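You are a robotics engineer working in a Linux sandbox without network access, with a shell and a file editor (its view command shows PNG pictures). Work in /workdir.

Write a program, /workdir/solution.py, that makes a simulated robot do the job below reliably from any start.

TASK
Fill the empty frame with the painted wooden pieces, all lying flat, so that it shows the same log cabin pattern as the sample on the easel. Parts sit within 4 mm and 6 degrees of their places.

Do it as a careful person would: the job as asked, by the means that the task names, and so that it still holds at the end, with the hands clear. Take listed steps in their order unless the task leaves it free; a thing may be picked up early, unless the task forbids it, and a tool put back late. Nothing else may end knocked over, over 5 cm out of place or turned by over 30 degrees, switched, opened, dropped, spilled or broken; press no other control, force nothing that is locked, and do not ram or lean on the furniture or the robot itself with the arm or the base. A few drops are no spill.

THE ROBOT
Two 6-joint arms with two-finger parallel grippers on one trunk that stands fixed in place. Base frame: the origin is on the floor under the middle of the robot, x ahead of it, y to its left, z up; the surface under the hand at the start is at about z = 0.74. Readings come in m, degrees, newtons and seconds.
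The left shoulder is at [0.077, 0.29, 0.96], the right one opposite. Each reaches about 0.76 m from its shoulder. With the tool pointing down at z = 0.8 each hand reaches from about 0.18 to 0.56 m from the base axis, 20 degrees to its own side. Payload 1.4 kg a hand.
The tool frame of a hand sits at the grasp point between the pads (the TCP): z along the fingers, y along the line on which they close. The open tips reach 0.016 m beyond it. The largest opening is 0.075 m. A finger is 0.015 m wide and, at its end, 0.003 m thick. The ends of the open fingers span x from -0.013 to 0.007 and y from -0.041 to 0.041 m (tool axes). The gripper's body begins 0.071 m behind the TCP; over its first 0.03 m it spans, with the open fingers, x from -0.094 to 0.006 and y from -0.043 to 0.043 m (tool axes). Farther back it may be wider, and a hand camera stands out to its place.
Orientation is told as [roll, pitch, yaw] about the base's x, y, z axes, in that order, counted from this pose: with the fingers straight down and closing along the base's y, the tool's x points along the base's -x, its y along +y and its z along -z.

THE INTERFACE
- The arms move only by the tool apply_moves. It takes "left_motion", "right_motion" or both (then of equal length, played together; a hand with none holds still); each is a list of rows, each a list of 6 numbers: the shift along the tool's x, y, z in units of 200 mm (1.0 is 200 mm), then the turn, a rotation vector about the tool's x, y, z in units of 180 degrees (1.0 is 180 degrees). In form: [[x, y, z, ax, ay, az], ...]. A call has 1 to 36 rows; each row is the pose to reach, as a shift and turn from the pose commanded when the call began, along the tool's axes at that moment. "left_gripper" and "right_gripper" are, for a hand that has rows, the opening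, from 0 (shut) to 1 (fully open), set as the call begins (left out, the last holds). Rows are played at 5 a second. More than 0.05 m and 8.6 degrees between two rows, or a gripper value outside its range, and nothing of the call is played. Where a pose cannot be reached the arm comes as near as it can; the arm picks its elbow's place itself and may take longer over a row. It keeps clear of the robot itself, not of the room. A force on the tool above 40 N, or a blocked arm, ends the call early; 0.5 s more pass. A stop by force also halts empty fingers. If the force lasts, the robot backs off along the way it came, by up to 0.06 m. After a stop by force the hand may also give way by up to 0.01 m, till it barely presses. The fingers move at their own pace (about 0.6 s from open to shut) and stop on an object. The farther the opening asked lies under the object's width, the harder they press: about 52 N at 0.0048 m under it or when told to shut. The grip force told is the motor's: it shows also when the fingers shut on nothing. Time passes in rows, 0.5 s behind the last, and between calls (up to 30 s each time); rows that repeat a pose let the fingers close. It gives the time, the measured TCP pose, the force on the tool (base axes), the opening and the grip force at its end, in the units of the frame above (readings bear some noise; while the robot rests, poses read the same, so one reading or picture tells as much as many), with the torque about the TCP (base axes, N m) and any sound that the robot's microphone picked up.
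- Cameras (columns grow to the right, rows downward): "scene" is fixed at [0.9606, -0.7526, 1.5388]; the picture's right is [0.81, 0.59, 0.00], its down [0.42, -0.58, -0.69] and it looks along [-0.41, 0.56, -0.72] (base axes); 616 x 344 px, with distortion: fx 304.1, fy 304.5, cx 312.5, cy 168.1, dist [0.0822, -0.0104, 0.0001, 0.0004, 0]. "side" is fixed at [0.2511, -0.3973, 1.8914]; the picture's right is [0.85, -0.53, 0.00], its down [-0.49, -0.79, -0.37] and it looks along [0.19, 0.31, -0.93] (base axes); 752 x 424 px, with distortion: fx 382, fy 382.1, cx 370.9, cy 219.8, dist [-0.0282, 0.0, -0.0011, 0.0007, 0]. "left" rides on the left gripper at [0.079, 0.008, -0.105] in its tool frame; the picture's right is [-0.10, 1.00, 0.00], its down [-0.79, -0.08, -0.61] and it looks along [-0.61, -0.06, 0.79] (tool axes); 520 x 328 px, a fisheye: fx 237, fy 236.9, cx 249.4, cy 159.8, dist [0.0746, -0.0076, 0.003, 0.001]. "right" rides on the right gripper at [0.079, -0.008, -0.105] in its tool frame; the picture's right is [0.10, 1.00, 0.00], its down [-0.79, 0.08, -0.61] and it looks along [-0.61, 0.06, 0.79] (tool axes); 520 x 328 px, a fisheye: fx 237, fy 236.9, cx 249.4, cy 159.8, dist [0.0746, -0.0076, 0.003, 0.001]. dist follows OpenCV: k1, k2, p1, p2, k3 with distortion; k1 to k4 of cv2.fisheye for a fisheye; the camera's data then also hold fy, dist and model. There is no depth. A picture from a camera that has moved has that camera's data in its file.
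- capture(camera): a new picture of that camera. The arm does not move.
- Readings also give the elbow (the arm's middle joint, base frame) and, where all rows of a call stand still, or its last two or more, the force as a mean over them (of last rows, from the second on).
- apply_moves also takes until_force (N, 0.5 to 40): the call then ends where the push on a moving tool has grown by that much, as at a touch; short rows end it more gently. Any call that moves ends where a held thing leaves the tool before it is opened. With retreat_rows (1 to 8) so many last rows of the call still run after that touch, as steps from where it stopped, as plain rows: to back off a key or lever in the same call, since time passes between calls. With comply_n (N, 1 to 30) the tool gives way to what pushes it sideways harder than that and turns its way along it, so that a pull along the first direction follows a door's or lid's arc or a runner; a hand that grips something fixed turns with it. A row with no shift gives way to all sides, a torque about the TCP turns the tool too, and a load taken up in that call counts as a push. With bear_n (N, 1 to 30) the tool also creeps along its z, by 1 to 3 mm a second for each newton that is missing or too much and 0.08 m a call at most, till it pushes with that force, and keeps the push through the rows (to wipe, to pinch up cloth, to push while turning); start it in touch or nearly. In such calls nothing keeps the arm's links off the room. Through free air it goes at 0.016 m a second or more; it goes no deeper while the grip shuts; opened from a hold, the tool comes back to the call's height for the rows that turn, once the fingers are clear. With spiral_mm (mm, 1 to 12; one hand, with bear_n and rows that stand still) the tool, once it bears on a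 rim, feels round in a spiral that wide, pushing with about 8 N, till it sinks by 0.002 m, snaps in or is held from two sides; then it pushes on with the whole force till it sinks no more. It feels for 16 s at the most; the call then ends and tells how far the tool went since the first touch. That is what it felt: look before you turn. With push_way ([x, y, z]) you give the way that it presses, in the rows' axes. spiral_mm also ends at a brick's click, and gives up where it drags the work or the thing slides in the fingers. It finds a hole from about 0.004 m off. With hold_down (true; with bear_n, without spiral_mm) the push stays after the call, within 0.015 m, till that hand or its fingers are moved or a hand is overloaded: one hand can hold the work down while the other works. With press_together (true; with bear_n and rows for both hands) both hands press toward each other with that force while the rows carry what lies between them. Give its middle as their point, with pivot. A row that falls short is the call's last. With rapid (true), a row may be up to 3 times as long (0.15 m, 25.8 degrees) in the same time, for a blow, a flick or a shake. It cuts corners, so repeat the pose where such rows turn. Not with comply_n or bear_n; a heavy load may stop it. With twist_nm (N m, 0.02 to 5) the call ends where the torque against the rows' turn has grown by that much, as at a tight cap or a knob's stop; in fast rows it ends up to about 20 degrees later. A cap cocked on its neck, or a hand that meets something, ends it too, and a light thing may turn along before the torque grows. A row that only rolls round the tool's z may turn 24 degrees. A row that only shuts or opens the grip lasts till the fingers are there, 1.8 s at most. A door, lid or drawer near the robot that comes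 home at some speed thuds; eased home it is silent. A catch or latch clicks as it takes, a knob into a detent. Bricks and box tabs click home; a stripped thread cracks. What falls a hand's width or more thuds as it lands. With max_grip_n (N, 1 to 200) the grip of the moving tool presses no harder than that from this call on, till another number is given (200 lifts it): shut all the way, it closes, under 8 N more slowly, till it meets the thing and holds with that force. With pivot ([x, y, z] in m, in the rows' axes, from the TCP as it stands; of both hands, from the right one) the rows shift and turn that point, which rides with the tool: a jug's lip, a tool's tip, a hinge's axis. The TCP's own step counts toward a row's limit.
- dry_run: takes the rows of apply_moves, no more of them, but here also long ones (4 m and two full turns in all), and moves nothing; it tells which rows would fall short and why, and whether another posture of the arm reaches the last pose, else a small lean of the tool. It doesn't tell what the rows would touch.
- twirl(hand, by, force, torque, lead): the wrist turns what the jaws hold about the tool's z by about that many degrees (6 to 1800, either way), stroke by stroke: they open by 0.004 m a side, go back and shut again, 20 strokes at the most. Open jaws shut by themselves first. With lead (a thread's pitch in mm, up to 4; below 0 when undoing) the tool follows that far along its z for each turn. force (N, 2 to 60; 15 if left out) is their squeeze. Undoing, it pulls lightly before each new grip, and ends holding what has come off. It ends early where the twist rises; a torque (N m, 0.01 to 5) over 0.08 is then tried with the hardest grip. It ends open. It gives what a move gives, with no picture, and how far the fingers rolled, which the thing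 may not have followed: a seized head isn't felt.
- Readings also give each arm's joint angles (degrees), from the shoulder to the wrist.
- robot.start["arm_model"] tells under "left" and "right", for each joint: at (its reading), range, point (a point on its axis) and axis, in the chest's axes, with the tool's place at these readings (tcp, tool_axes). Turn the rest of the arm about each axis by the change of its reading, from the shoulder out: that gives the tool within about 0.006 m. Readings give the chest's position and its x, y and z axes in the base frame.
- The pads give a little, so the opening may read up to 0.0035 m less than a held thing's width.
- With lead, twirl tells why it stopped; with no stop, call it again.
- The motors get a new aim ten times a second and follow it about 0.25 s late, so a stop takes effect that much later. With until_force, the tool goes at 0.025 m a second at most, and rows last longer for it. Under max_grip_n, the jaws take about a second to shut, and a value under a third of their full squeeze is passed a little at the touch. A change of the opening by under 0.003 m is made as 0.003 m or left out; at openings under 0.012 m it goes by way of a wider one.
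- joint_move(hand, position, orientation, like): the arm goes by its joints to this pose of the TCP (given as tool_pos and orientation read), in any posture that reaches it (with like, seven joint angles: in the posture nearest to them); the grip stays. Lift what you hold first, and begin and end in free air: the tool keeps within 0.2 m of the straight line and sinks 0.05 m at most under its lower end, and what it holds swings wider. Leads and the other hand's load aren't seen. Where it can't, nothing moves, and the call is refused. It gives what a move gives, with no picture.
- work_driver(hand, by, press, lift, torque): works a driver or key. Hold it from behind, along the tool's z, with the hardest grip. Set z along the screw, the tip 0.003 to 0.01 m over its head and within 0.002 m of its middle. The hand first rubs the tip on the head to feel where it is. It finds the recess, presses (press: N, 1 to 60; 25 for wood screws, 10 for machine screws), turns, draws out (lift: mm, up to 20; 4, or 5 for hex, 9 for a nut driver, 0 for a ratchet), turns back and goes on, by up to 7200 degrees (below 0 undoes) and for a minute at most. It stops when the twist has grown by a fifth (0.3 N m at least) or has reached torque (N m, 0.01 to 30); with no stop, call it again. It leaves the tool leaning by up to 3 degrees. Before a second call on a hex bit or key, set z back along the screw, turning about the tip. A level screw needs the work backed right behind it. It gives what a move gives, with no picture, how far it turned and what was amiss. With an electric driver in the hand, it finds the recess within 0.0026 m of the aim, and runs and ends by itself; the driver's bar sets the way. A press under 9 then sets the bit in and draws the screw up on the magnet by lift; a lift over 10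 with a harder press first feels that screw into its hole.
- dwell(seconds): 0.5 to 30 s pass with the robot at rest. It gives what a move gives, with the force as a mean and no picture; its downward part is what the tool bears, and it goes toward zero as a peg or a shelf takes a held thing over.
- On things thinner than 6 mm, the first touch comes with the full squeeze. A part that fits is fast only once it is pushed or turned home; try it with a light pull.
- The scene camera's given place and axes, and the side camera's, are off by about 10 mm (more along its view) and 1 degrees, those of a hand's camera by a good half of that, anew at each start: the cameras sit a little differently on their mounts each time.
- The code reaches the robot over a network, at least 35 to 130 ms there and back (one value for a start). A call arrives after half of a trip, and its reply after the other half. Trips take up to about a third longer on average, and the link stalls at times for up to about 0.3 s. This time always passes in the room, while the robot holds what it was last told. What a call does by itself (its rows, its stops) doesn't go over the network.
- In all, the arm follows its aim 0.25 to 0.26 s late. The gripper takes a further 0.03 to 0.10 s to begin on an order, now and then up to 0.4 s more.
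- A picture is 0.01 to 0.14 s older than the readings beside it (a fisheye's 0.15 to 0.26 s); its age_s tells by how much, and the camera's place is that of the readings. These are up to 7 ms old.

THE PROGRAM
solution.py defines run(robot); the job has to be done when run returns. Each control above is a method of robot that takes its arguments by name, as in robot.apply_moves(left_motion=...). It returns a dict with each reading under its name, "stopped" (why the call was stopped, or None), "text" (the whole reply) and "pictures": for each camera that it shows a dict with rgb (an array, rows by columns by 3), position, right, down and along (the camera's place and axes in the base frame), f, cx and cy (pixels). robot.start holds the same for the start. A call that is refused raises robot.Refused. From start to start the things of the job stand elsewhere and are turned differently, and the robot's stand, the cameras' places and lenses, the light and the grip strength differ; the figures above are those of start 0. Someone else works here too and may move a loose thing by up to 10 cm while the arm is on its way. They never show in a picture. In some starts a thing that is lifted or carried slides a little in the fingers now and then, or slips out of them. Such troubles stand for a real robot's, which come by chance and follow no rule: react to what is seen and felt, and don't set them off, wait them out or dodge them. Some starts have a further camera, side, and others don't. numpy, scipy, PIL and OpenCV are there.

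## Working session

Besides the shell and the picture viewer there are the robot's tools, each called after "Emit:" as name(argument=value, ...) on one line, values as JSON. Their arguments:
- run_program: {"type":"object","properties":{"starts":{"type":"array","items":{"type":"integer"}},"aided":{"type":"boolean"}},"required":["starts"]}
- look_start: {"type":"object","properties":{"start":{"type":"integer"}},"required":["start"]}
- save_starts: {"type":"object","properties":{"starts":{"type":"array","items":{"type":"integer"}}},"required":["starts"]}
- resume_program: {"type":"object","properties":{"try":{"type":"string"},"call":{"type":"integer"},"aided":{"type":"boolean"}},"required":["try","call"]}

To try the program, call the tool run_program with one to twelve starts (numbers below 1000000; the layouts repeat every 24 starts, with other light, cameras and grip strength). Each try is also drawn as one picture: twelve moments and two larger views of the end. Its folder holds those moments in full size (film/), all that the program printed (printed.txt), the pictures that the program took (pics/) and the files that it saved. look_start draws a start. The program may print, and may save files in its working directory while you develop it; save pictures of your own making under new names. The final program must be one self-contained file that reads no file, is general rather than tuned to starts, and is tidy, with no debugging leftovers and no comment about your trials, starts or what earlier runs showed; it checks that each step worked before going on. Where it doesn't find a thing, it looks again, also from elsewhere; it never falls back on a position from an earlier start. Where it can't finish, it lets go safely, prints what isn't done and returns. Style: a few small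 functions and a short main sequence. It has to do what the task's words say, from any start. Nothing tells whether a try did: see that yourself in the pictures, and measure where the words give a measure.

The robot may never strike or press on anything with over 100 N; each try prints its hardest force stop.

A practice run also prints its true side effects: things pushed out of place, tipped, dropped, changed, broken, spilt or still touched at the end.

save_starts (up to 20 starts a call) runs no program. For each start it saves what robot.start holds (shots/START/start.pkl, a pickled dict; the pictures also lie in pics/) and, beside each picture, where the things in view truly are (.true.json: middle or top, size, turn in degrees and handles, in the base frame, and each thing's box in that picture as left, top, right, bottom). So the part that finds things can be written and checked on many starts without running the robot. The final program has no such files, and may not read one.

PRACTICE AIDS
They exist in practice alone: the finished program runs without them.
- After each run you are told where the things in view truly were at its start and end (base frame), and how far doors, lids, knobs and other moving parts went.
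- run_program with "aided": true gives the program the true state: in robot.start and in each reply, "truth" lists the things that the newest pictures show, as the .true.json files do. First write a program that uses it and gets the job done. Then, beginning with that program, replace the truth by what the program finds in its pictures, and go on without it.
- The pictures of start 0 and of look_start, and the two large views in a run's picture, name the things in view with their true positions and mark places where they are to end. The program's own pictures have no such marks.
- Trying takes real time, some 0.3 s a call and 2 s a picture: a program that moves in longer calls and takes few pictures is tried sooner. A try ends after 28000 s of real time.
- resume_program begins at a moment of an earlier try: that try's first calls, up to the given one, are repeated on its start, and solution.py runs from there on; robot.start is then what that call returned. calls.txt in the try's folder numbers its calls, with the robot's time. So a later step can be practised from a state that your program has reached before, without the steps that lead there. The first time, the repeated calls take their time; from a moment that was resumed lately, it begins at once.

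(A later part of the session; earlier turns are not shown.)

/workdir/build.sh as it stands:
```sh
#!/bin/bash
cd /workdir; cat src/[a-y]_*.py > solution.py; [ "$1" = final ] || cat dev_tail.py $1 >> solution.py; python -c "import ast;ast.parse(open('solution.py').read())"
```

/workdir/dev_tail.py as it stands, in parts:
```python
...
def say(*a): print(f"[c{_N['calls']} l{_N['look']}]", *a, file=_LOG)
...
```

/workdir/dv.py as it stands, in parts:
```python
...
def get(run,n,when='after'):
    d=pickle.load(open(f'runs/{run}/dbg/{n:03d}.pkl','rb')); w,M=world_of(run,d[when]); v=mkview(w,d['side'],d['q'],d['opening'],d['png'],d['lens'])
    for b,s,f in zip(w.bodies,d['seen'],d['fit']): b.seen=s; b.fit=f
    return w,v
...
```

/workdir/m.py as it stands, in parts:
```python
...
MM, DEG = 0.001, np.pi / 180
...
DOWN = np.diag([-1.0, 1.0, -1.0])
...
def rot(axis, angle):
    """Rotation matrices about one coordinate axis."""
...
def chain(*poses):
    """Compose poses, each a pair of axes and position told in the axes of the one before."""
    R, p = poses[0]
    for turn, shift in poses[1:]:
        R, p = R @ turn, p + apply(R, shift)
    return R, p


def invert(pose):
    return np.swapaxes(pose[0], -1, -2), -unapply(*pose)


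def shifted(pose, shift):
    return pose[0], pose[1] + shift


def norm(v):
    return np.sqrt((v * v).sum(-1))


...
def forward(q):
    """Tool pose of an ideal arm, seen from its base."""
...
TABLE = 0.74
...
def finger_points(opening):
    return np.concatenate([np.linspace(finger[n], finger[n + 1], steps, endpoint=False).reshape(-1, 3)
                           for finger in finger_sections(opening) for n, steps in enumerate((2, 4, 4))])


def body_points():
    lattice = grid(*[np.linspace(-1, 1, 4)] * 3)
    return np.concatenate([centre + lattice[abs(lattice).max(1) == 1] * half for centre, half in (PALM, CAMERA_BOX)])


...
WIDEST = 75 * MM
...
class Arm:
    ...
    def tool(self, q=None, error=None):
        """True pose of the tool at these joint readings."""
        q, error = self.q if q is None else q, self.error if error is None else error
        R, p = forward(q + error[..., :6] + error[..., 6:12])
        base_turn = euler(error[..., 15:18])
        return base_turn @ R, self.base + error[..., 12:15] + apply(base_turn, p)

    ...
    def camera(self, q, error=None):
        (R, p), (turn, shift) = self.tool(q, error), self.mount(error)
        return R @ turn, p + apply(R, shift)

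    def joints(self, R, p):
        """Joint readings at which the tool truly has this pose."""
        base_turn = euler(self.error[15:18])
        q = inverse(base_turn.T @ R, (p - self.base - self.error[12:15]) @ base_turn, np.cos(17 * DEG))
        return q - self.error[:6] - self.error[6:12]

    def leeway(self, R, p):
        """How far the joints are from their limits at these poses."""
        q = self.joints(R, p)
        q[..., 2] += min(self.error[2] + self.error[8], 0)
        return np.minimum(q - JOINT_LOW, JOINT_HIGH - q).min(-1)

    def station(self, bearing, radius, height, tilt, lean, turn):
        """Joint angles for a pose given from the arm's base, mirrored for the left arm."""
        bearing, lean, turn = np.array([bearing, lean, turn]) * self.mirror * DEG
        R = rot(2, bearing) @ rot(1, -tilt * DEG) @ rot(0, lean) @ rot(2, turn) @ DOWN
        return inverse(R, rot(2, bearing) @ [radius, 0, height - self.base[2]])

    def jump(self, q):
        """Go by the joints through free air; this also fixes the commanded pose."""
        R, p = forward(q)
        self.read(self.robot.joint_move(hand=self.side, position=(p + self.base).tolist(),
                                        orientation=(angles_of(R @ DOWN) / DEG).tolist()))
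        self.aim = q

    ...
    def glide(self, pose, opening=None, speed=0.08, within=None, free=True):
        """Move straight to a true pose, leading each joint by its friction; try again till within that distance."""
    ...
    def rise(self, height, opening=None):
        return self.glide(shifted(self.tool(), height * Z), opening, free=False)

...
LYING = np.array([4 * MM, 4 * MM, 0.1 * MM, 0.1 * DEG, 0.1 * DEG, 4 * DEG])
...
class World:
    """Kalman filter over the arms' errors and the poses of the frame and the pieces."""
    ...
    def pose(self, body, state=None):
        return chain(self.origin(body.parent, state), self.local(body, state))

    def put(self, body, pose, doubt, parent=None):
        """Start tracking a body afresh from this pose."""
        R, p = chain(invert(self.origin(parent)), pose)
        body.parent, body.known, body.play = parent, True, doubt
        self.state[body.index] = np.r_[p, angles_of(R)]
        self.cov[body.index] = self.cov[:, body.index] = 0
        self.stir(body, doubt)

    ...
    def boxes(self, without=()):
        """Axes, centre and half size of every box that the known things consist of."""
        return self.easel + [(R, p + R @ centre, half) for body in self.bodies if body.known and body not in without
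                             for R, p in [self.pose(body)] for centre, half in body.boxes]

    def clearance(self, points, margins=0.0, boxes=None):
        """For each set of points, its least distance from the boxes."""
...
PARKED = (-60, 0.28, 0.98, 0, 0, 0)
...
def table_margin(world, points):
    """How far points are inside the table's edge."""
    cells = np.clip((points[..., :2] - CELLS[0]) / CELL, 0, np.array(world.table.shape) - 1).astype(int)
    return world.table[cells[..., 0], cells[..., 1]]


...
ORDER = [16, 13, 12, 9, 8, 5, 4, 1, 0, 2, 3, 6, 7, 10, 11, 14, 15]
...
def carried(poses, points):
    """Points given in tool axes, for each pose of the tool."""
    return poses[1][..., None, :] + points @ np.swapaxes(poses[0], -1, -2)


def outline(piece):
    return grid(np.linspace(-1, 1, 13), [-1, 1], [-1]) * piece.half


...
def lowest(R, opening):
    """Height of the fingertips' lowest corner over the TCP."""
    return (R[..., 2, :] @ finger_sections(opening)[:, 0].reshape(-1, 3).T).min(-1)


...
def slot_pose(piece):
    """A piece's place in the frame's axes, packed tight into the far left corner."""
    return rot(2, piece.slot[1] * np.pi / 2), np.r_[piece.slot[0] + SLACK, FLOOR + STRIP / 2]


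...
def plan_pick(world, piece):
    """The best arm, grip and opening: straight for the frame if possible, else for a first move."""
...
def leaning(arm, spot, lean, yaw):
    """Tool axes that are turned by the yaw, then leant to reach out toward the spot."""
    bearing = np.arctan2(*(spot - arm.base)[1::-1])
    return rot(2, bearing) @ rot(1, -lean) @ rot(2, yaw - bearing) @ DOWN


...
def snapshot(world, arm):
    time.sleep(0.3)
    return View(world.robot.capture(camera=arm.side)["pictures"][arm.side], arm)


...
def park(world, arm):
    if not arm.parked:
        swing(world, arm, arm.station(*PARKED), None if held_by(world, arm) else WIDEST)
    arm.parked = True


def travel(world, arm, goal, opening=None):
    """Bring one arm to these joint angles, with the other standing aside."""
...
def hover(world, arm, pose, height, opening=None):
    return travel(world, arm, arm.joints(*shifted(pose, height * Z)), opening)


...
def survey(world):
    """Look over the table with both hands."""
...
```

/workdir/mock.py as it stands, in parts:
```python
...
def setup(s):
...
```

```bash
cd /workdir; ./ev.sh 017_start{3,4,0,5,1,21}; tail -n 30 runs/017_start4/log.txt | cut -c1-200
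```

```text
017_start3  {map: missing []} | l6 cre144: Pl(-10,0,47) S[16,16;0,0] nudge@12[-0,-1;2,2 z4,2 r-2] inspect@15[-1,-1;2,2 z-2,2 r-3] | l52 red36: drag@52 find@55 inspect@55? Pl(30,-10,-15) R Pr(0,0,0) S. | l108 cre162: Pr(0,0,9) S[-0,-0;1,1 z2,10 r-1] inspect@114[-4,-3;2,2 z6,17 r-2] Pr(0,0,-45)! find@117 inspect@117? inspect@118? inspect@119[-2,-2;-0,0 z4,10 r-0] nudge@120[-2,-2;4,3 z14,18 r-11] inspect@122[-5,-5;2,3 z10,22 r-4] Pr(0,0,9)! find@125 inspect@125? inspect@126? inspect@127[-0,-0;2,2 z1,-6 r-0]f0.5 nudge@128[-2,-2;3,-0 z2,7 r5] inspect@129[-2,-1;2,1 z1,9 r4] nudge@130[-2,-1;0,2 z-6,9 r6] inspect@133[-1,-1;2,2 z1,9 r6] nudge@134[0,0;2,0 z11,10 r-1] inspect@137[1,1;2,1 z11,11 r-2] nudge@138[-2,-2;1,-1 z2,7 r5] inspect@141[-2,-1;1,0 z2,9 r5] nudge@142[-1,-1;0,0 z-2,9 r4] inspect@145[-1,-1;1,0 z1,9 r4] nudge@146[1,1;4,0 z12,10 r-0]f0.5 inspect@149[0,0;3,0 z11,10 r-0]f0.5 nudge@150[6,6;4,2 z18,14 r-4] inspect@153[6,6;2,2 z18,16 r-3] drag@154 Pr(-0,-22,-45)! FAIL {end t 821.0 cpu 52}
017_start4  {map: missing []} | l0 tea180: Pr(0,0,27) S[0,0;-0,-0 z3,8 r-1] inspect@6[-0,-0;-1,-0 z0,8 r-2] nudge@7? find@9 inspect@9? inspect@10[-1,-1;-1,0 z2,7 r0] nudge@11[-1,-1;-2,-0 z-6,8 r-3] inspect@14[-1,-0;0,-0 z1,8 r-3] nudge@15[-1,-1;1,-1 z2,8 r-3] inspect@18[-1,-0;0,-0 z1,8 r-3] nudge@19[-0,-0;-0,-1 z1,9 r-3] inspect@22[-0,0;-0,-0 z1,9 r-3] nudge@23? find@25 inspect@25? inspect@26[-1,-1;-1,0 z2,7 r-0] nudge@27[-2,-2;-2,-1 z-7,8 r-3] inspect@30[-1,-1;0,-0 z2,8 r-5] nudge@31[-1,-1;1,-1 z2,8 r-3] inspect@34[-1,-1;0,-0 z0,8 r-4] nudge@35[-1,-0;-0,-1 z1,8 r-4] inspect@38[-0,-0;-0,-0 z0,8 r-3] nudge@39? find@41 inspect@41? inspect@42? inspect@43? inspect@44[-1,-1;-1,-0 z1,8 r0] nudge@45[-1,-1;1,-0 z2,8 r-4] inspect@48[-1,-1;0,-0 z1,7 r-4] nudge@49[-0,-0;-0,-1 z1,8 r-4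] inspect@52[-0,0;-0,-0 z1,9 r-3] FAIL {end t 296.6 cpu 26}
017_start0  {map: missing []} | l11 cre144: Pl(30,-10,-60) R Pr(0,0,0) S[14,9;1,1] nudge@22[2,6;0,0] inspect@25[2,6;1,1] nudge@26. | l47 yel72: Pl(0,0,0) R Pr(0,0,0) S[-1,-1;2,2 z-2,5 r-2] inspect@58[-1,-0;0,1 z-7,4 r-1] nudge@59? find@61 inspect@61? inspect@62[0,0;-0,-0 z-0,-2 r2] | l63 gre72: Pl(0,0,0) R Pr(0,0,0) S[-1,-1;2,2] inspect@74[-1,-1;2,2] nudge@75. | l108 blu90: Pl(-0,-12,-9) R Pr(0,0,0)! Pr(0,0,-18) S. | l120 pin126: Pr(-20,0,22) S[1,1;3,4] inspect@126[1,1;3,4] nudge@127[1,1;3,2 z5,-0 r0] inspect@130[0,0;2,1 z-1,-1 r0] nudge@131. | l140 cre162: Pr(-10,0,11) S[-1,-1;1,1 z-0,9 r0] inspect@146[-1,-1;1,1 z1,8 r-2] nudge@147[-2,-2;-1,0 z1,7 r-1] inspect@150[-1,-1;-0,-0 z-0,9 r-0] nudge@151[-2,-2;-1,0 z1,8 r-2] inspect@154[-1,-1;-0,-0 z0,9 r-0] nudge@155[-2,-2;-1,0 z1,7 r-2] inspect@158[-1,-1;-0,0 z-0,9 r-1] nudge@159[-2,-2;-1,0 z1,7 r-2] inspect@162[-1,-1;-0,-0 z-0,9 r-2] nudge@163[-2,-2;-1,0 z1,7 r-2] inspect@166[-2,-1;-0,-0 z0,8 r-0] nudge@167[-2,-2;-1,0 z1,7 r-2] inspect@170[-1,-1;-0,-0 z0,9 r-0] nudge@171[-2,-2;-1,0 z1,7 r-2] inspect@174[-1,-1;-0,-0 z-0,9 r-1] nudge@175[-2,-2;-1,0 z1,7 r-2] inspect@178[-1,-1;-0,-0 z-0,10 r-2] nudge@179[-2,-2;-1,0 z1,7 r-2] inspect@182[-1,-1;-0,-0 z-0,9 r-2] nudge@183[-2,-2;-1,-0 z1,7 r-2] inspect@186[-1,-1;-0,-1 z-0,10 r-1] nudge@187[-2,-2;-1,-0 z1,8 r-2] inspect@190[-1,-1;-0,-0 z-0,9 r-2] FAIL {end t 945.6 cpu 56}
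017_start5  {map: missing []} | l6 cre144: Pl(10,0,-2) S[10,10;4,4] nudge@12[3,2;4,4] inspect@15[3,2;4,4] nudge@16[-0,0;4,4] inspect@19[-0,0;5,5] nudge@20. | l41 yel72: Pl(0,0,0) S[0,-0;2,2] inspect@47[0,-0;2,2] nudge@48. | l51 gre72: drag@51 find@54 inspect@54? inspect@55? drag@56 find@59 inspect@59? inspect@60? drag@61 find@64 inspect@64? inspect@65? drag@66 find@69 inspect@69? inspect@70? Pl(-30,-19,33)! find@73 inspect@73? drag@74 find@77 inspect@77? inspect@78? inspect@79? Pl(-30,-19,33) R Pl(0,0,0)! find@87 inspect@87? Pl(0,0,0)! find@90 inspect@90? drag@91 Pl(0,0,0)! find@96 inspect@96? Pl(0,0,0)! find@99 inspect@99? drag@100 Pl(0,0,0)! find@105 inspect@105? Pl(0,0,0) S. | l124 whi54: Pl(10,-12,-20) R Pl(0,0,0)! find@131 inspect@131? Pl(0,0,0) S. | l156 pin126: Pr(0,0,0) S[1,1;0,0 z-4,-0 r-1] inspect@162[1,1;-0,0 z1,0 r-0] | l175 tea162: Pr(0,0,-9) S. {end t 1012.3 cpu 43}
017_start1  {map: missing []} | l0 tea180: Pl(0,-22,-18) R Pr(-10,0,38) S[-1,-1;1,1 z4,8 r-5] inspect@11[-1,-1;1,2 z5,8 r-3] nudge@12[-1,-1;-0,-0 z-0,9 r-1] inspect@15[-2,-1;-0,-0 z0,9 r-1] nudge@16[-1,-1;-0,-0 z0,9 r4] inspect@19[-2,-1;0,-0 z0,8 r4] nudge@20[-1,-1;-0,-0 z0,9 r4] inspect@23[-1,-1;0,0 z0,9 r4] nudge@24[-1,-1;0,-1 z1,8 r4] inspect@27[-1,-1;-0,-0 z0,9 r4] nudge@28[-1,-1;-0,-0 z-0,9 r4] inspect@31[-1,-1;-0,-0 z-0,9 r4] nudge@32[-1,-1;-0,-0 z0,9 r4] inspect@35[-1,-1;-0,-0 z0,9 r4] nudge@36[-1,-1;-0,-1 z0,9 r4] inspect@39[-1,-1;-0,-0 z0,9 r4] nudge@40[-1,-1;-0,-0 z0,9 r3] inspect@43[-1,-1;-0,-0 z0,9 r3] nudge@44[-1,-1;-1,-0 z-0,9 r4] inspect@47[-1,-1;-0,-0 z0,9 r3] nudge@48[-2,-1;-0,-1 z1,9 r4] inspect@51[-2,-1;-0,-0 z1,9 r4] nudge@52[-1,-1;-0,-0 z0,9 r4] FAIL {end t 323.1 cpu 23}
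017_start21  {map: missing []} | l0 tea180: Pl(0,0,18)! find@2 inspect@2? Pl(0,0,18) S. | l9 cre144: Pl(0,0,0) R Pr(0,0,9) S[0,0;-5,-4 z0,13 r-3] inspect@20[-0,-0;-5,-4 z1,18 r-0] Pr(0,0,9) S[-0,-1;4,4 z4,4 r-1] inspect@27[0,-1;2,3 z-5,3 r-0] nudge@28. | l31 pur144: Pr(0,0,0) S[1,1;-0,1 z6,1 r-0] inspect@37[-0,-0;-0,1 z1,1 r2] | l38 pin108: Pr(0,0,0) S[0,0;2,2 z-2,4 r-1] inspect@44[1,1;1,2 z-6,4 r0] nudge@45? find@47 inspect@47? inspect@48? inspect@49[0,-0;-0,-0 z-1,2 r-6] | l50 blu108: Pr(-10,-12,11) R Pr(0,0,0) S[0,0;-0,0 z3,1 r-8] inspect@61[-0,-0;0,0 z1,1 r-7] | l80 red36: Pr(20,0,-13)! find@82 inspect@82? Pr(-0,-20,0) S. | l101 yel90: Pr(10,-0,-20) S[1,1;1,2] inspect@107[1,1;1,2] | l108 blu90: Pl(-20,0,40) R Pr(0,0,0) S[-1,-0;3,3 z-1,4 r-6] inspect@119[-0,-0;1,1 z-6,3 r-4] nudge@120? find@122 inspect@122? inspect@123[-0,-0;0,0 z-3,-2 r-0]f0.6 | l136 cre162: Pr(0,0,-9) S[0,0;2,1 z3,9 r1] inspect@142[-0,-0;2,0 z1,9 r2] nudge@143[-1,-0;2,0 z1,8 r-5] inspect@146[-1,-1;2,0 z2,9 r-4] nudge@147[-1,-1;2,-0 z1,8 r-5] inspect@150[-1,-1;2,0 z2,8 r-4] nudge@151[-0,-0;2,0 z1,8 r-5] inspect@154[-1,-1;2,0 z2,8 r-5] nudge@155[-0,-0;2,0 z1,8 r-4] inspect@158[-1,-0;2,0 z2,8 r-4] nudge@159[-0,-0;2,0 z1,8 r-5] inspect@162[-1,-0;2,0 z2,8 r-4] nudge@163[-0,-0;2,0 z1,8 r-6] inspect@166[-1,-0;2,0 z2,9 r-5] nudge@167[-0,-0;1,0 z1,8 r-5] inspect@170[-1,-1;2,0 z2,9 r-5] nudge@171[-1,-0;1,-0 z1,8 r-5] inspect@174[-1,-0;2,0 z2,8 r-5] nudge@175[-1,-1;2,-0 z2,8 r-5] inspect@178[-1,-1;2,0 z2,8 r-4] nudge@179[-1,-1;1,-0 z1,8 r-4] inspect@182[-1,-1;2,0 z2,8 r-4] nudge@183[-1,-1;2,-0 z2,8 r-6] inspect@186[-1,-1;2,0 z2,8 r-6] FAIL {end t 881.9 cpu 60}
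[c188 l47]     shut [0.0751, 0.0]
[c189 l47]     shut [0.0751, 0.0]
[c190 l47]     shut [0.0751, 0.0]
[c190 l47]     glide [ -0.   -0.1 -17.1] miss [2.2 1.2 2.2] [ 0.2 -0.4 -0. ] dq [-0.0, 0.18, -0.92, 0.33, 0.04, 0.02] 
[c192 l47]     glide [-2.4  6.3 -2.6] miss [-0.9 -1.1  0.9] [-0.3  0.4 -0.1] dq [-0.03, 0.38, -0.9, 1.03, 0.09, 0.1] 
[c193 l47]     glide [ 0.2 -8.  20. ] miss [-1.2 -1.  -1. ] [-0.1  0.1  0.1] dq [-0.03, -0.36, 0.95, -0.43, -0.01, -0.12] 
[c194 l47]     glide [ 0.  0. 30.] miss [2.3 1.9 8.3] [ 0.6 -0.9  0. ] dq [0.03, -0.82, -0.42, 0.15, -0.06, 0.01] 
[c195 l48]   look r 0.15s frame 1 0.92 [ 489.7 -148.8] 0.9
[c195 l48]  -> nudge True gaps [-1.1  1.4 -2.2 -1.  -0.2 -7.6] roll -3.6 fit 0.96
[c195 l48] inspect teal piece of 180 mm
[c197 l49]   look r 0.24s frame 1 0.72 [ 489.5 -148.6] 1.0
[c197 l49]  -> inspect None gaps [-1.   0.4 -1.  -0.9 -0.5 -7.1] roll -4.0 fit 0.91
[c197 l49] nudge teal piece of 180 mm
[c199 l50]   look r 0.12s frame 1 0.92 [ 489.3 -148.7] 1.0
[c200 l50]     shut [0.0751, 0.0]
[c200 l50]     glide [ -0.3  -4.3 -43.1] miss [0.5 0.5 2.7] [ 0.  -0.4 -0. ] dq [0.08, -0.46, 0.23, -0.15, 0.18, 0.09] 
[c201 l51]   look r 0.12s frame 1 0.92 [ 489.3 -148.7] 1.0
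[c202 l51]     shut [0.0751, 0.0]
[c203 l51]     shut [0.0751, 0.0]
[c203 l51]     glide [ -0.5  -0.  -21.1] miss [-0.2 -0.6 -0.6] [-0.2  0.  -0. ] dq [-0.0, 0.06, 0.05, 0.0, 0.13, 0.01] 
[c204 l51]     glide [0.1 8.2 0.6] miss [-1.8  1.1  1. ] [ 0.  -0.   0.2] dq [0.23, -0.38, 0.5, -0.13, -0.0, 0.06] 
[c205 l51]     glide [ 0.1 -8.  20. ] miss [ 1.5 -0.9 -0.7] [-0.1  0.1  0.1] dq [-0.17, 0.36, -0.5, 0.22, 0.03, -0.27] 
[c206 l51]     glide [ 0.  0. 30.] miss [-0.6 -0.1 -2.2] [ 0.   0.1 -0.1] dq [0.01, 0.08, 0.36, -0.36, -0.05, 0.1] 
[c207 l52]   look r 0.13s frame 1 0.92 [ 489.3 -148.7] 1.0
[c207 l52]  -> nudge True gaps [-0.3 -0.2 -0.7 -0.2 -1.1 -8.1] roll -3.6 fit 0.95
[c207 l52] inspect teal piece of 180 mm
[c209 l53]   look r 0.19s frame 1 0.76 [ 489.3 -148.5] 1.1
[c209 l53]  -> inspect None gaps [-0.2 -0.2 -0.6  0.  -0.5 -8.6] roll -3.4 fit 0.92
[c209 l53]  -> lay False gaps [-0.2 -0.2 -0.6  0.  -0.5 -8.6] roll -3.4 fit 0.92
[c210 l53] end t 296.6 cpu 26
```

View /workdir/runs/017_start5/film.png

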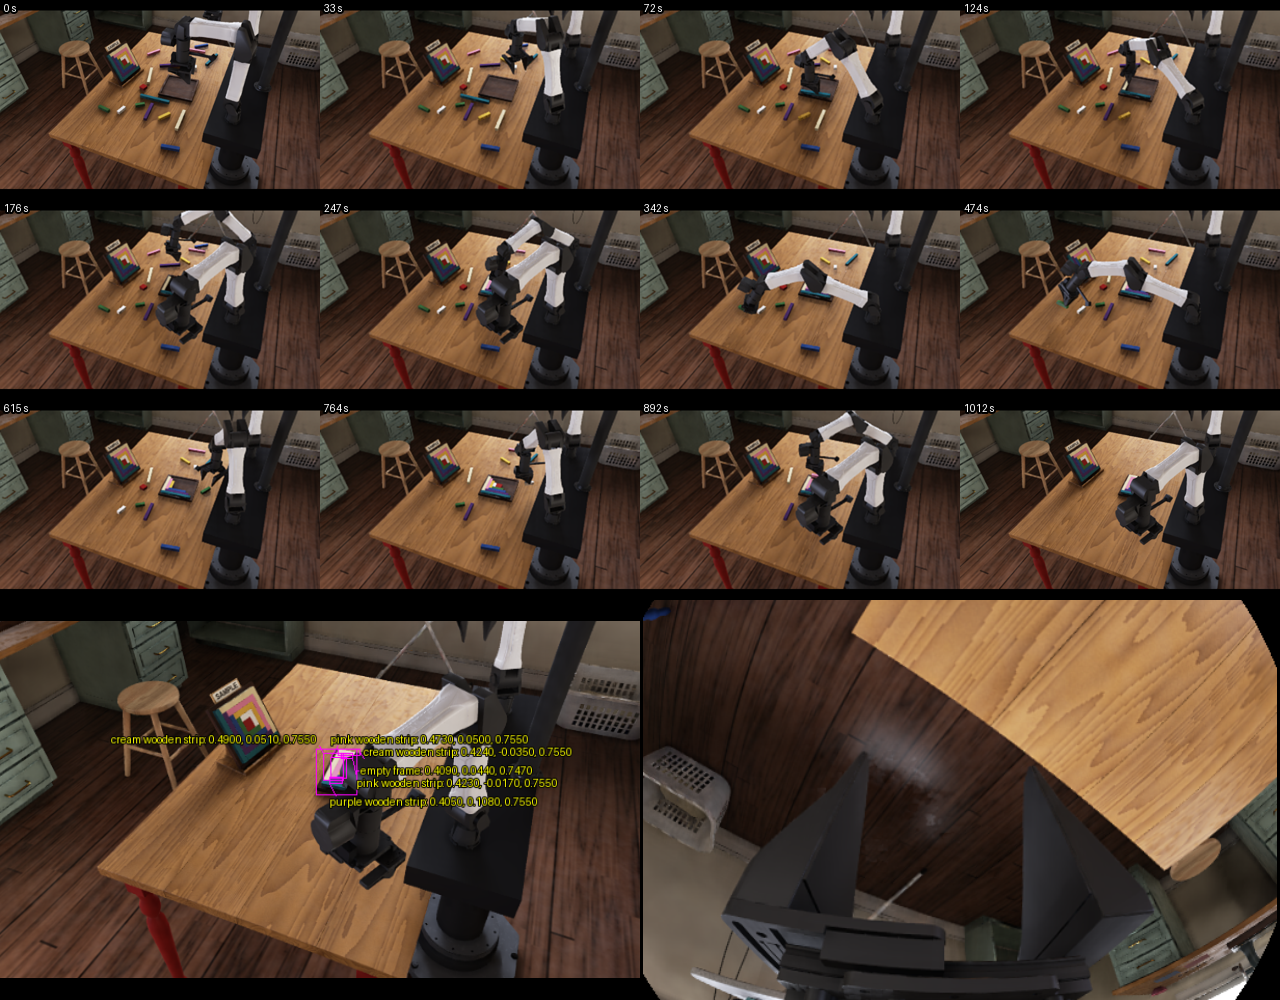

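```bash
cd /workdir && grep -v "glide\|shut" runs/017_start5/log.txt | awk -F'[l\\]]' '{ if ($2>=51 && $2<=100) print }' | cut -c1-110 | head -90; python dv.py 017_start5 52 53 54 55 56 72 86 87 88
```

```text
[c218 l51]   look l 0.14s frame 1 0.94 [407.7  44.1] 4.9
[c218 l51]  -> nudge True gaps [-0.3 -0.7  0.  -0.1 -0.7  0. ] roll 0.0 fit 0.87
[c218 l51]  -> lay True gaps [-0.3 -0.7  0.  -0.1 -0.7  0. ] roll 0.0 fit 0.87
[c218 l51] lay green piece of 72 mm
[c218 l51] drag green piece of 72 mm
[c220 l52]   look l 0.11s frame 0 0.00 [407.8  44.1] 4.9
[c222 l53]   look l 0.09s frame 0 0.00 [407.8  44.2] 4.9
[c228 l54]   look l 0.09s frame 0 0.00 [407.8  44.2] 4.9
[c228 l54]  -> drag True
[c228 l54] find green piece of 72 mm
[c228 l54] inspect green piece of 72 mm
[c230 l55]   look l 0.08s frame 0 0.00 [407.8  44.2] 4.9
[c230 l55]  -> inspect None
[c230 l55] inspect green piece of 72 mm
[c232 l56]   look l 0.09s frame 0 0.00 [407.7  44.2] 4.9
[c232 l56]  -> inspect None
[c232 l56]  -> find True
[c232 l56] drag green piece of 72 mm
[c234 l57]   look l 0.11s frame 0 0.00 [407.8  44.1] 4.9
[c236 l58]   look l 0.08s frame 0 0.00 [407.7  44.2] 4.9
[c244 l59]   look l 0.09s frame 0 0.00 [407.7  44.2] 4.9
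[c244 l59]  -> drag True
[c244 l59] find green piece of 72 mm
[c244 l59] inspect green piece of 72 mm
[c246 l60]   look l 0.08s frame 0 0.00 [407.7  44.2] 4.9
[c246 l60]  -> inspect None
[c246 l60] inspect green piece of 72 mm
[c248 l61]   look l 0.08s frame 0 0.00 [407.7  44.2] 4.9
[c248 l61]  -> inspect None
[c248 l61]  -> find True
[c248 l61] drag green piece of 72 mm
[c250 l62]   look l 0.11s frame 0 0.00 [407.7  44.2] 4.9
[c252 l63]   look l 0.09s frame 0 0.00 [407.7  44.2] 4.9
[c258 l64]   look l 0.09s frame 0 0.00 [407.7  44.2] 4.9
[c258 l64]  -> drag True
[c258 l64] find green piece of 72 mm
[c258 l64] inspect green piece of 72 mm
[c260 l65]   look l 0.09s frame 0 0.00 [407.7  44.2] 4.9
[c260 l65]  -> inspect None
[c260 l65] inspect green piece of 72 mm
[c262 l66]   look l 0.08s frame 0 0.00 [407.7  44.2] 4.9
[c262 l66]  -> inspect None
[c262 l66]  -> find True
[c262 l66] drag green piece of 72 mm
[c264 l67]   look l 0.10s frame 0 0.00 [407.7  44.1] 4.9
[c266 l68]   look l 0.08s frame 0 0.00 [407.7  44.2] 4.9
[c272 l69]   look l 0.10s frame 0 0.00 [407.7  44.2] 4.9
[c272 l69]  -> drag True
[c272 l69] find green piece of 72 mm
[c272 l69] inspect green piece of 72 mm
[c274 l70]   look l 0.08s frame 0 0.00 [407.7  44.2] 4.9
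[c274 l70]  -> inspect None
[c274 l70] inspect green piece of 72 mm
[c276 l71]   look l 0.09s frame 0 0.00 [407.7  44.2] 4.9
[c276 l71]  -> inspect None
[c276 l71]  -> find True
[c276 l71] pick left green piece of 72 mm tilt -30 roll -19 along 33
[c278 l72]   look l 0.07s frame 0 0.00 [407.7  44.2] 4.9
[c280 l73]   look l 0.07s frame 0 0.00 [407.7  44.2] 4.9
[c285 l73]  -> pick False
[c285 l73] find green piece of 72 mm
[c285 l73] inspect green piece of 72 mm
[c287 l74]   look l 0.07s frame 0 0.00 [407.7  44.2] 4.9
[c287 l74]  -> inspect None
[c287 l74]  -> find True
[c287 l74] drag green piece of 72 mm
[c289 l75]   look l 0.10s frame 0 0.00 [407.7  44.2] 4.9
[c291 l76]   look l 0.09s frame 0 0.00 [407.7  44.2] 4.9
[c299 l77]   look l 0.10s frame 0 0.00 [407.7  44.2] 4.9
[c299 l77]  -> drag True
[c299 l77] find green piece of 72 mm
[c299 l77] inspect green piece of 72 mm
[c301 l78]   look l 0.09s frame 0 0.00 [407.7  44.2] 4.9
[c301 l78]  -> inspect None
[c301 l78] inspect green piece of 72 mm
[c303 l79]   look l 0.07s frame 0 0.00 [407.7  44.2] 4.9
[c303 l79]  -> inspect None
[c303 l79] inspect green piece of 72 mm
[c305 l80]   look l 0.11s frame 0 0.00 [407.7  44.2] 4.9
[c305 l80]  -> inspect None
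[c305 l80]  -> find True
[c305 l80] pick left green piece of 72 mm tilt -30 roll -19 along 33
[c307 l81]   look l 0.08s frame 0 0.00 [407.7  44.2] 4.9
[c309 l82]   look l 0.07s frame 0 0.00 [407.7  44.2] 4.9
[c313 l83]   look l 0.09s frame 0 0.00 [407.7  44.2] 4.9 held 0 0.26 [ 11.6   0.  -34.3] [  0.  -31.3 180. ]
[c313 l83]  -> pick True
[c313 l83] rest left green piece of 72 mm
[c315 l84]   look l 0.11s frame 1 0.75 [407.7  44.2] 4.9 held 0 0.24 [ 11.6   0.  -34.3] [  0.  -31.3 180. ]
[c320 l85]   look l 0.11s frame 1 0.76 [407.6  44.9] 4.8
[c320 l85]  -> rest None
```

View /workdir/v/a.png

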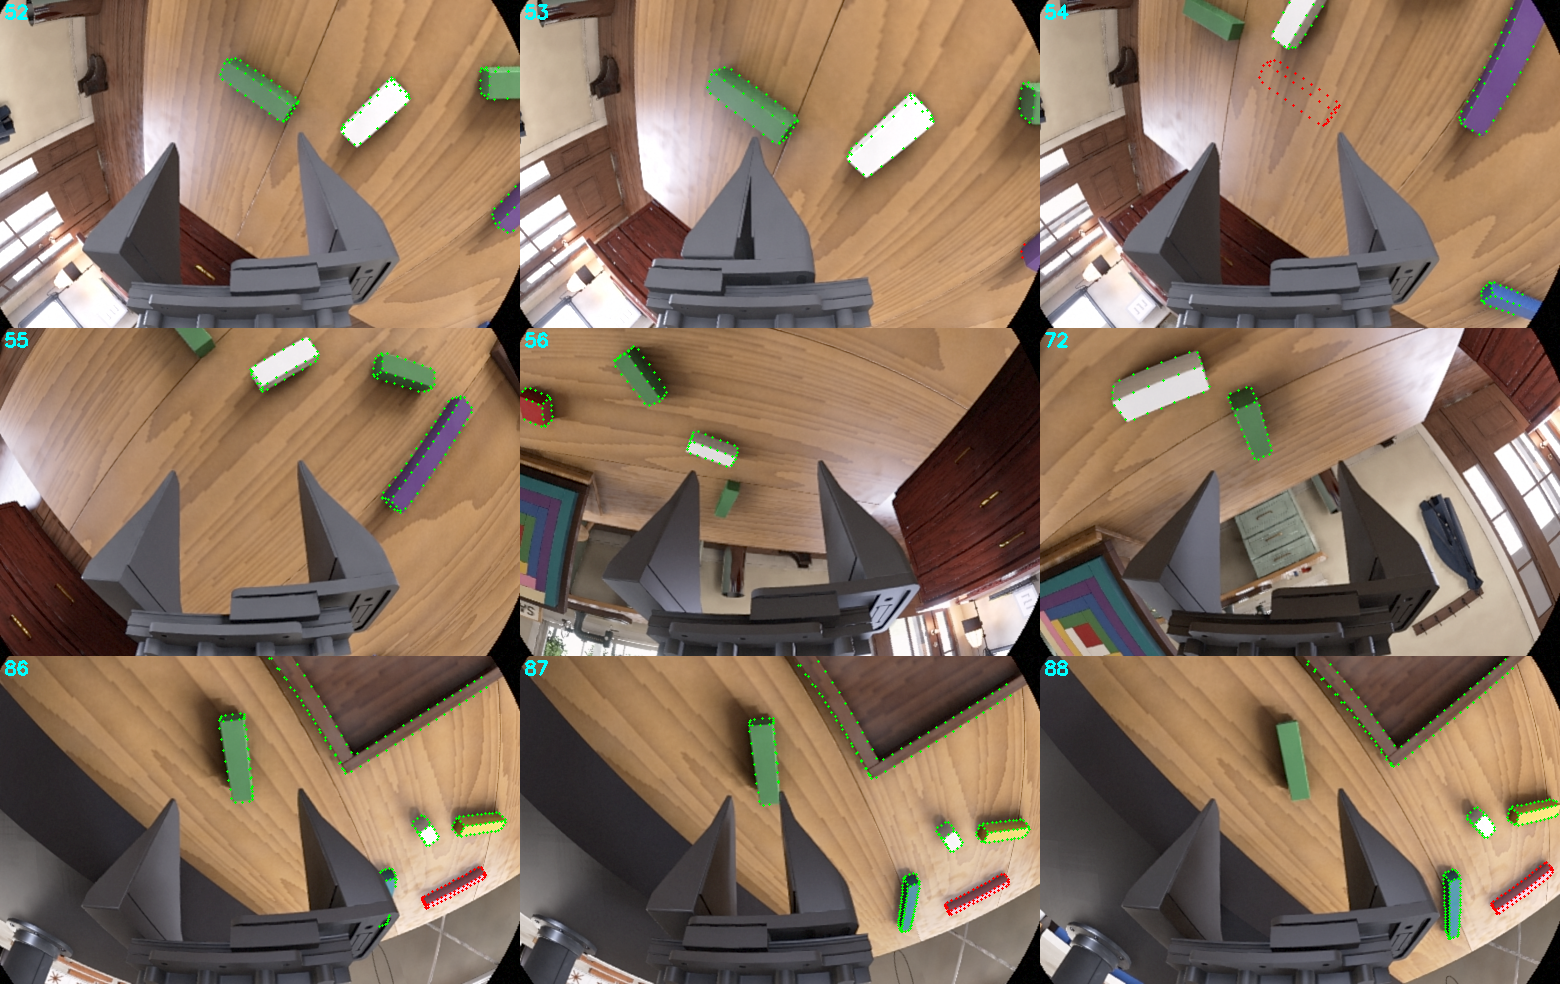

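```bash
cd /workdir && cat > lg.sh <<'E'
#!/bin/bash
awk -F'[l\\]]' -v a=$2 -v b=$3 '{ if ($2>=a && $2<=b) print }' /workdir/runs/$1/log.txt | sed 's/ piece of //; s/  */ /g' | cut -c1-${4:-170}
E
chmod +x lg.sh; ./lg.sh 017_start5 52 54; ./lg.sh 017_start5 81 90; cat > t8.py <<'E'
from dv import *
for n in (52,53,55,56,57,58,62,63,67,68,72,73,81,82,85,86,87,89,90,95,96,104,105,107,108):
    w,v=get('017_start5',n); p=w.pieces[4]; print(n,p.known,w.state[p.index[:3]]/MM,w.state[p.index[3:]]/DEG,'%.2f'%p.fit, p.play/MM)
E
python t8.py
```

```text
[c220 l52] look l 0.11s frame 0 0.00 [407.8 44.1] 4.9
[c221 l52] shut [0.0, 0.0749]
[c221 l52] glide [ 1.2 -0.1 -43.1] miss [-0.9 -1.2 0.5] [-0.2 -0.1 -0.1] dq [-0.03, -0.52, 0.98, -0.53, 0.22, -0.02] 
[c222 l53] look l 0.09s frame 0 0.00 [407.8 44.2] 4.9
[c223 l53] shut [0.0, 0.0749]
[c223 l53] glide [ 0.5 1.2 -18.2] miss [-0.3 -0.1 1.2] [ 0.1 0.1 -0.1] dq [-0.01, -0.13, -0.08, 0.29, -0.06, 0.12] 
[c224 l53] glide [ 0.3 0.1 -9.2] miss [ 1.7 -0.2 3.9] [-0.1 -0.2 -0.1] dq [-0.01, 0.11, -1.02, 0.77, 0.18, -0.03] 
[c225 l53] glide [-117.6 31.3 -3.9] miss [ 1.1 -0.1 0.9] [-0.3 0. -0.1] dq [0.06, 0.16, -0.58, 0.57, 0.35, -0.02] 
[c226 l53] glide [ 0. 0. 25.] miss [ 1.1 -1. -0.6] [ 0.2 -0.3 -0.1] dq [-0.19, 0.07, 0.16, -0.54, -0.13, -0.05] 
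[c227 l53] glide [ 0. 0. 40.] miss [ 1.3 -0. 0.5] [ 0. -0.1 -0.1] dq [-0.04, 0.15, -0.35, 0.1, 0.03, 0.04] 
[c228 l54] look l 0.09s frame 0 0.00 [407.8 44.2] 4.9
[c228 l54] -> drag True
[c228 l54] find green72 mm
[c228 l54] inspect green72 mm
[c307 l81] look l 0.08s frame 0 0.00 [407.7 44.2] 4.9
[c308 l81] glide [ 0.8 5.1 -43.7] miss [ 0.1 -0.1 3.6] [ 0.2 -0. -0.2] dq [-0.05, -0.38, 0.02, 0.27, -0.13, 0.23] 
[c309 l82] look l 0.07s frame 0 0.00 [407.7 44.2] 4.9
[c310 l82] glide [ 0.3 0.2 -22. ] miss [-0.3 -0.4 0.2] [ 0.1 0. -0.1] dq [-0.05, -0.19, 0.36, -0.17, -0.05, 0.11] 
[c311 l82] shut [0.0166, 0.0749]
[c312 l82] glide [ 0. 0. 50.] miss [-0.1 -0.7 -2.7] [ 0. 0.2 -0. ] dq [-0.07, 0.4, -0.28, 0.09, -0.04, 0.0] 
[c313 l83] look l 0.09s frame 0 0.00 [407.7 44.2] 4.9 held 0 0.26 [ 11.6 0. -34.3] [ 0. -31.3 180. ]
[c313 l83] -> pick True
[c313 l83] rest left green72 mm
[c315 l84] look l 0.11s frame 1 0.75 [407.7 44.2] 4.9 held 0 0.24 [ 11.6 0. -34.3] [ 0. -31.3 180. ]
[c316 l84] glide [ -3.4 -1.3 -46.6] miss [-0.2 -0.6 -1. ] [ 0.3 -0.1 -0.1] dq [-0.26, 0.25, -0.2, 0.04, -0.33, -0.09] 
[c318 l84] glide [ 0. 0. 18.] miss [ 1.6 -1.3 1.5] [-0.1 -0.1 0. ] dq [0.04, 0.02, -0.46, 0.29, -0.03, 0.04] 
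[c319 l84] glide [ 0. 0. 30.] miss [ 2.3 -1.8 1.2] [-0.2 -0.2 0.1] dq [0.11, 0.18, -0.55, 0.11, 0.06, 0.05] 
[c320 l85] look l 0.11s frame 1 0.76 [407.6 44.9] 4.8
[c320 l85] -> rest None
[c320 l85] pick left green72 mm tilt 0 roll 0 along 0
[c322 l86] look l 0.11s frame 1 0.81 [407.6 45.1] 4.9
[c324 l86] glide [ -0.9 -0.5 -38.4] miss [-1. 5.2 41.7] [ 0.8 0.8 -0.4] dq [0.43, -4.81, -2.91, 8.83, 0.33, 0.82] STOPPED
[c325 l87] look l 0.12s frame 1 0.79 [407.7 45.2] 4.9
[c327 l87] glide [ 1.6 -5.2 -59.7] miss [-2.5 7. 51.9] [ 1.3 0.9 -0.1] dq [0.35, -6.34, -3.03, 10.94, 0.25, 0.51] STOPPED
[c328 l87] shut [0.0, 0.0749]
[c329 l87] glide [ 0. 0. 30.] miss [ 1.1 -0.9 -0.1] [-0.3 -0.1 0.1] dq [0.1, -0.04, 0.04, -0.35, 0.01, -0.0] 
[c329 l87] -> pick False
[c329 l87] find green72 mm
[c329 l87] inspect green72 mm
[c332 l88] look l 0.11s frame 1 0.93 [407.7 45.3] 4.9
[c332 l88] -> inspect None
[c332 l88] -> find True
[c332 l88] pick left green72 mm tilt 0 roll 0 along 0
[c334 l89] look l 0.11s frame 1 0.88 [407.7 45.4] 4.9
[c336 l89] glide [ 0.9 -0.3 -34.5] miss [-3. 5.6 38.5] [ 2.1 0.5 -0.4] dq [-0.16, -3.74, -3.56, 9.47, -0.41, 0.27] STOPPED
[c337 l90] look l 0.11s frame 1 0.91 [407.8 45.4] 4.9
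[c339 l90] glide [ 3.4 -5.2 -56.7] miss [-5.1 6.1 51. ] [ 2.4 0.9 -0.3] dq [-0.29, -5.4, -4.12, 12.11, -0.22, 0.01] STOPPED
[c340 l90] shut [0.0, 0.0749]
[c341 l90] glide [ 0. 0. 30.] miss [ 1. -0.1 -0.1] [-0.5 -0.3 0.2] dq [0.14, -0.38, 0.53, -0.74, -0.02, -0.06] 
[c341 l90] -> pick False
[c341 l90] find green72 mm
[c341 l90] inspect green72 mm
52 True [730.49 390.4  749.03] [  0.    -0.01 172.28] 0.89 [ 4.    4.    0.1   1.75  1.75 69.81]
53 True [730.29 390.26 749.03] [  0.     0.   172.32] 0.81 [ 4.    4.    0.1   1.75  1.75 69.81]
55 False [614.38 421.31 749.  ] [  0.     0.   172.32] 0.00 [ 4.    4.    0.1   1.75  1.75 69.81]
56 False [614.38 421.31 749.  ] [  0.     0.   172.32] 0.00 [  3.     3.     4.   139.63  69.81  52.36]
57 True [729.19 390.92 748.96] [ -0.05   0.07 172.65] 0.87 [ 4.    4.    0.1   1.75  1.75 69.81]
58 True [729.65 390.7  748.96] [ -0.05   0.08 172.45] 0.80 [ 4.    4.    0.1   1.75  1.75 69.81]
62 True [724.74 391.14 749.03] [ -0.05  -0.01 172.52] 0.85 [ 4.    4.    0.1   1.75  1.75 69.81]
63 True [724.78 391.18 749.03] [ -0.05  -0.01 172.44] 0.80 [ 4.    4.    0.1   1.75  1.75 69.81]
67 True [720.01 392.06 748.98] [ -0.02   0.01 172.49] 0.87 [ 4.    4.    0.1   1.75  1.75 69.81]
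68 True [720.01 392.26 748.98] [ -0.02   0.02 172.38] 0.81 [ 4.    4.    0.1   1.75  1.75 69.81]
72 True [713.4  392.63 749.  ] [  0.01   0.04 172.49] 0.86 [ 4.    4.    0.1   1.75  1.75 69.81]
73 True [713.94 392.68 748.99] [  0.     0.04 172.9 ] 0.72 [ 4.    4.    0.1   1.75  1.75 69.81]
81 True [710.79 403.98 749.  ] [ -0.    -0.   169.06] 0.84 [ 4.    4.    0.1   1.75  1.75 69.81]
82 True [711.33 404.1  749.  ] [  0.     0.01 169.11] 0.89 [ 4.    4.    0.1   1.75  1.75 69.81]
85 True [241.21  -7.04 748.81] [-1.4  -0.33 61.71] 0.81 [  3.     3.     4.   139.63  69.81  52.36]
86 True [240.73  -7.08 748.98] [-0.   -0.02 62.03] 0.81 [ 4.    4.    0.1   1.75  1.75 69.81]
87 True [241.09  -6.94 748.97] [-0.   -0.03 62.06] 0.80 [ 4.    4.    0.1   1.75  1.75 69.81]
89 True [240.59  -6.93 748.98] [-0.   -0.01 62.51] 0.79 [ 4.    4.    0.1   1.75  1.75 69.81]
90 True [241.12  -6.73 748.97] [-0.   -0.02 62.4 ] 0.79 [ 4.    4.    0.1   1.75  1.75 69.81]
95 True [245.9    1.39 748.99] [ 0.   -0.01 61.63] 0.81 [ 4.    4.    0.1   1.75  1.75 69.81]
96 True [246.1    1.8  748.99] [ 0.   -0.01 62.12] 0.83 [ 4.    4.    0.1   1.75  1.75 69.81]
104 True [248.94  12.79 748.98] [ 0.01 -0.01 62.  ] 0.89 [ 4.    4.    0.1   1.75  1.75 69.81]
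105 True [248.77  13.11 748.97] [ 0.01 -0.02 62.37] 0.85 [ 4.    4.    0.1   1.75  1.75 69.81]
107 True [248.65  12.82 748.99] [ 0.   -0.01 62.24] 0.72 [ 4.    4.    0.1   1.75  1.75 69.81]
108 True [248.59  12.98 748.98] [ 0.   -0.02 62.05] 0.77 [ 4.    4.    0.1   1.75  1.75 69.81]
```

```bash
cd /workdir && cat > t9.py <<'E'
from mock import *
rows=[]
for s in range(24):
    rb,w=setup(s); W[0]=w
    for n in ORDER:
        p=w.pieces[n]; R,c=w.pose(p); a=min(w.arms,key=lambda a:norm((c-a.base)[:2])); d=(c-a.base)[:2]; r=norm(d); ang=np.arccos(abs(d@R[:2,0])/r)/DEG
        near=min(norm(d+k*R[:2,0]*(p.half[0]-.009)) for k in np.linspace(-1,1,21))
        pl=plan_pick(w,p)
        if pl is None:
            others=[o for o in w.pieces if o is not p and o.parent is None]
            for o in others: o.known=False
            free=plan_pick(w,p) is not None
            for o in others: o.known=True
            print(s,str(p),'r %.3f near %.3f ang %.0f'%(r,near,ang),'crowded' if free else 'far',c[:2],'easel %.3f'%w.clearance(carried((R,c),outline(p))[None],boxes=w.easel)[0])
        w.put(p,chain(w.pose(w.frame),slot_pose(p)),LYING,w.frame)
E
python t9.py
```

```text
2 red piece of 36 mm r 0.662 near 0.658 ang 64 far [0.71 0.44] easel 1.000
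5 green piece of 72 mm r 0.679 near 0.653 ang 16 far [0.73 0.38] easel 1.000
6 cream piece of 144 mm r 0.690 near 0.687 ang 84 far [0.75 0.24] easel 1.000
6 purple piece of 144 mm r 0.719 near 0.656 ang 2 far [ 0.77 -0.44] easel 1.000
6 yellow piece of 90 mm r 0.670 near 0.662 ang 75 far [ 0.73 -0.34] easel 1.000
7 white piece of 36 mm r 0.654 near 0.645 ang 18 far [ 0.71 -0.35] easel 1.000
7 blue piece of 90 mm r 0.707 near 0.691 ang 61 far [0.77 0.25] easel 0.067
8 blue piece of 108 mm r 0.692 near 0.648 ang 14 far [ 0.74 -0.18] easel 0.034
8 purple piece of 126 mm r 0.697 near 0.663 ang 50 far [0.75 0.23] easel 0.053
9 teal piece of 180 mm r 0.683 near 0.650 ang 63 far [0.74 0.34] easel 1.000
9 blue piece of 108 mm r 0.698 near 0.695 ang 85 far [ 0.76 -0.24] easel 1.000
10 pink piece of 108 mm r 0.657 near 0.615 ang 21 far [ 0.68 -0.09] easel 0.008
11 red piece of 36 mm r 0.656 near 0.655 ang 82 far [0.72 0.3 ] easel 1.000
11 white piece of 54 mm r 0.650 near 0.646 ang 78 far [0.68 0.49] easel 1.000
13 purple piece of 126 mm r 0.682 near 0.662 ang 66 far [0.72 0.12] easel 0.045
15 cream piece of 144 mm r 0.707 near 0.661 ang 41 far [ 0.76 -0.22] easel 1.000
15 green piece of 72 mm r 0.730 near 0.713 ang 50 far [ 0.76 -0.1 ] easel 1.000
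15 green piece of 54 mm r 0.662 near 0.656 ang 71 far [ 0.72 -0.37] easel 1.000
15 blue piece of 90 mm r 0.728 near 0.699 ang 35 far [ 0.74 -0.04] easel 1.000
16 white piece of 36 mm r 0.669 near 0.662 ang 33 far [ 0.73 -0.32] easel 1.000
18 white piece of 36 mm r 0.688 near 0.684 ang 60 far [ 0.75 -0.29] easel 0.059
18 red piece of 36 mm r 0.653 near 0.653 ang 87 far [0.68 0.11] easel 1.000
23 red piece of 36 mm r 0.649 near 0.646 ang 68 far [0.7  0.18] easel 1.000
23 white piece of 54 mm r 0.706 near 0.688 ang 8 far [0.74 0.11] easel 1.000
```

```bash
cd /workdir && cat > x1.py <<'E'

def _run(robot):
    w = World(robot); survey(w); R_, L_ = w.arms
    def dry(arm, q):
        turn, shift = chain(invert(forward(arm.aim)), forward(q))
        r = robot.dry_run(**{arm.side + "_motion": [np.r_[shift / 0.2, Rotation.from_matrix(turn).as_rotvec() / np.pi].tolist()]})
        return r
    for arm in (L_,):
        travel(w, arm, arm.joints(DOWN, np.array([.36, .05, .82])), WIDEST)
        first = True
        for y in (0.0, 0.12, 0.3, 0.5):
          for yaw in (-90, -60, 0, 60):
            for x in (.18, .2, .22, .24, .26, .28):
                pose = rot(2, yaw * DEG) @ DOWN, np.array([x, y, .76]); q = arm.joints(*pose)
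                if arm.leeway(*pose) < 0: continue
                r = dry(arm, q)
                if first: say({k: v for k, v in r.items()}); first = False
                say("dry", y, yaw, x, r["text"][:260].replace("\n", " "))
    # pictures of the other hand
    park(w, L_); pics = []
    travel(w, R_, R_.joints(rot(2, 60 * DEG) @ DOWN, np.array([.40, -.03, .83])), 0.03)
    L_.jump(L_.station(*PARKED)); L_.parked = False
    for yaw, tilt, p in ((-30, 0, (.36, .13, .93)), (-45, -20, (.3, .13, .97)), (-90, -10, (.42, .14, .93)), (-10, -20, (.2, .1, 1.0))):
        L_.jump(L_.joints(rot(2, yaw * DEG) @ rot(1, tilt * DEG) @ DOWN, np.array(p)))
        v = snapshot(w, L_); pics.append((L_.camera(v.q), R_.tool(), R_.opening, v.rgb, (v.focal, v.centre, v.lens)))
    L_.jump(L_.station(*PARKED)); L_.parked = True; R_.jump(R_.q)
    pickle.dump(pics, open("hand.pkl", "wb"))
    # lean until the camera touches
    for lean, turn in ((40, 0), (46, 0), (52, 0), (58, 0), (56, 90), (64, 90), (64, -90), (50, 30), (50, -30)):
        best = []
        for b in np.arange(-40, 30, 4) * DEG:
          for r in (.5, .55, .6, .65):
            spot = R_.base * [1, 1, 0] + rot(2, b) @ [r, 0, 0]; R = leaning(R_, spot, lean * DEG, b + turn * DEG)
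            pose = R, spot + (TABLE + .002 - lowest(R, 0.0)) * Z
            pts = carried(pose, np.r_[body_points(), finger_points(0.)]); pts = pts[pts[:, 2] < TABLE + .03]; 
            if R_.leeway(*pose) > 3 * DEG and table_margin(w, pts).min() > .02: best.append((w.clearance(pts[None], boxes=w.boxes())[0], pose))
        pose = max(best, key=lambda b: b[0])[1]
        hover(w, R_, pose, .06, 0.0); out = []
        for h in (.04, .03, .02, .012, .006, 0, -.005):
            R_.glide(shifted(pose, h * Z), free=False); Rn, pn = R_.tool(); tip = pn[2] + lowest(Rn, 0.) - TABLE; out.append("%.0f:%.1f" % (h / MM + 2, tip / MM))
            if tip - h - .002 > .007: break
        say("lean", lean, turn, out); R_.rise(.06)
    park(w, R_)
E
./build.sh x1.py
```

```text
(no output)
```

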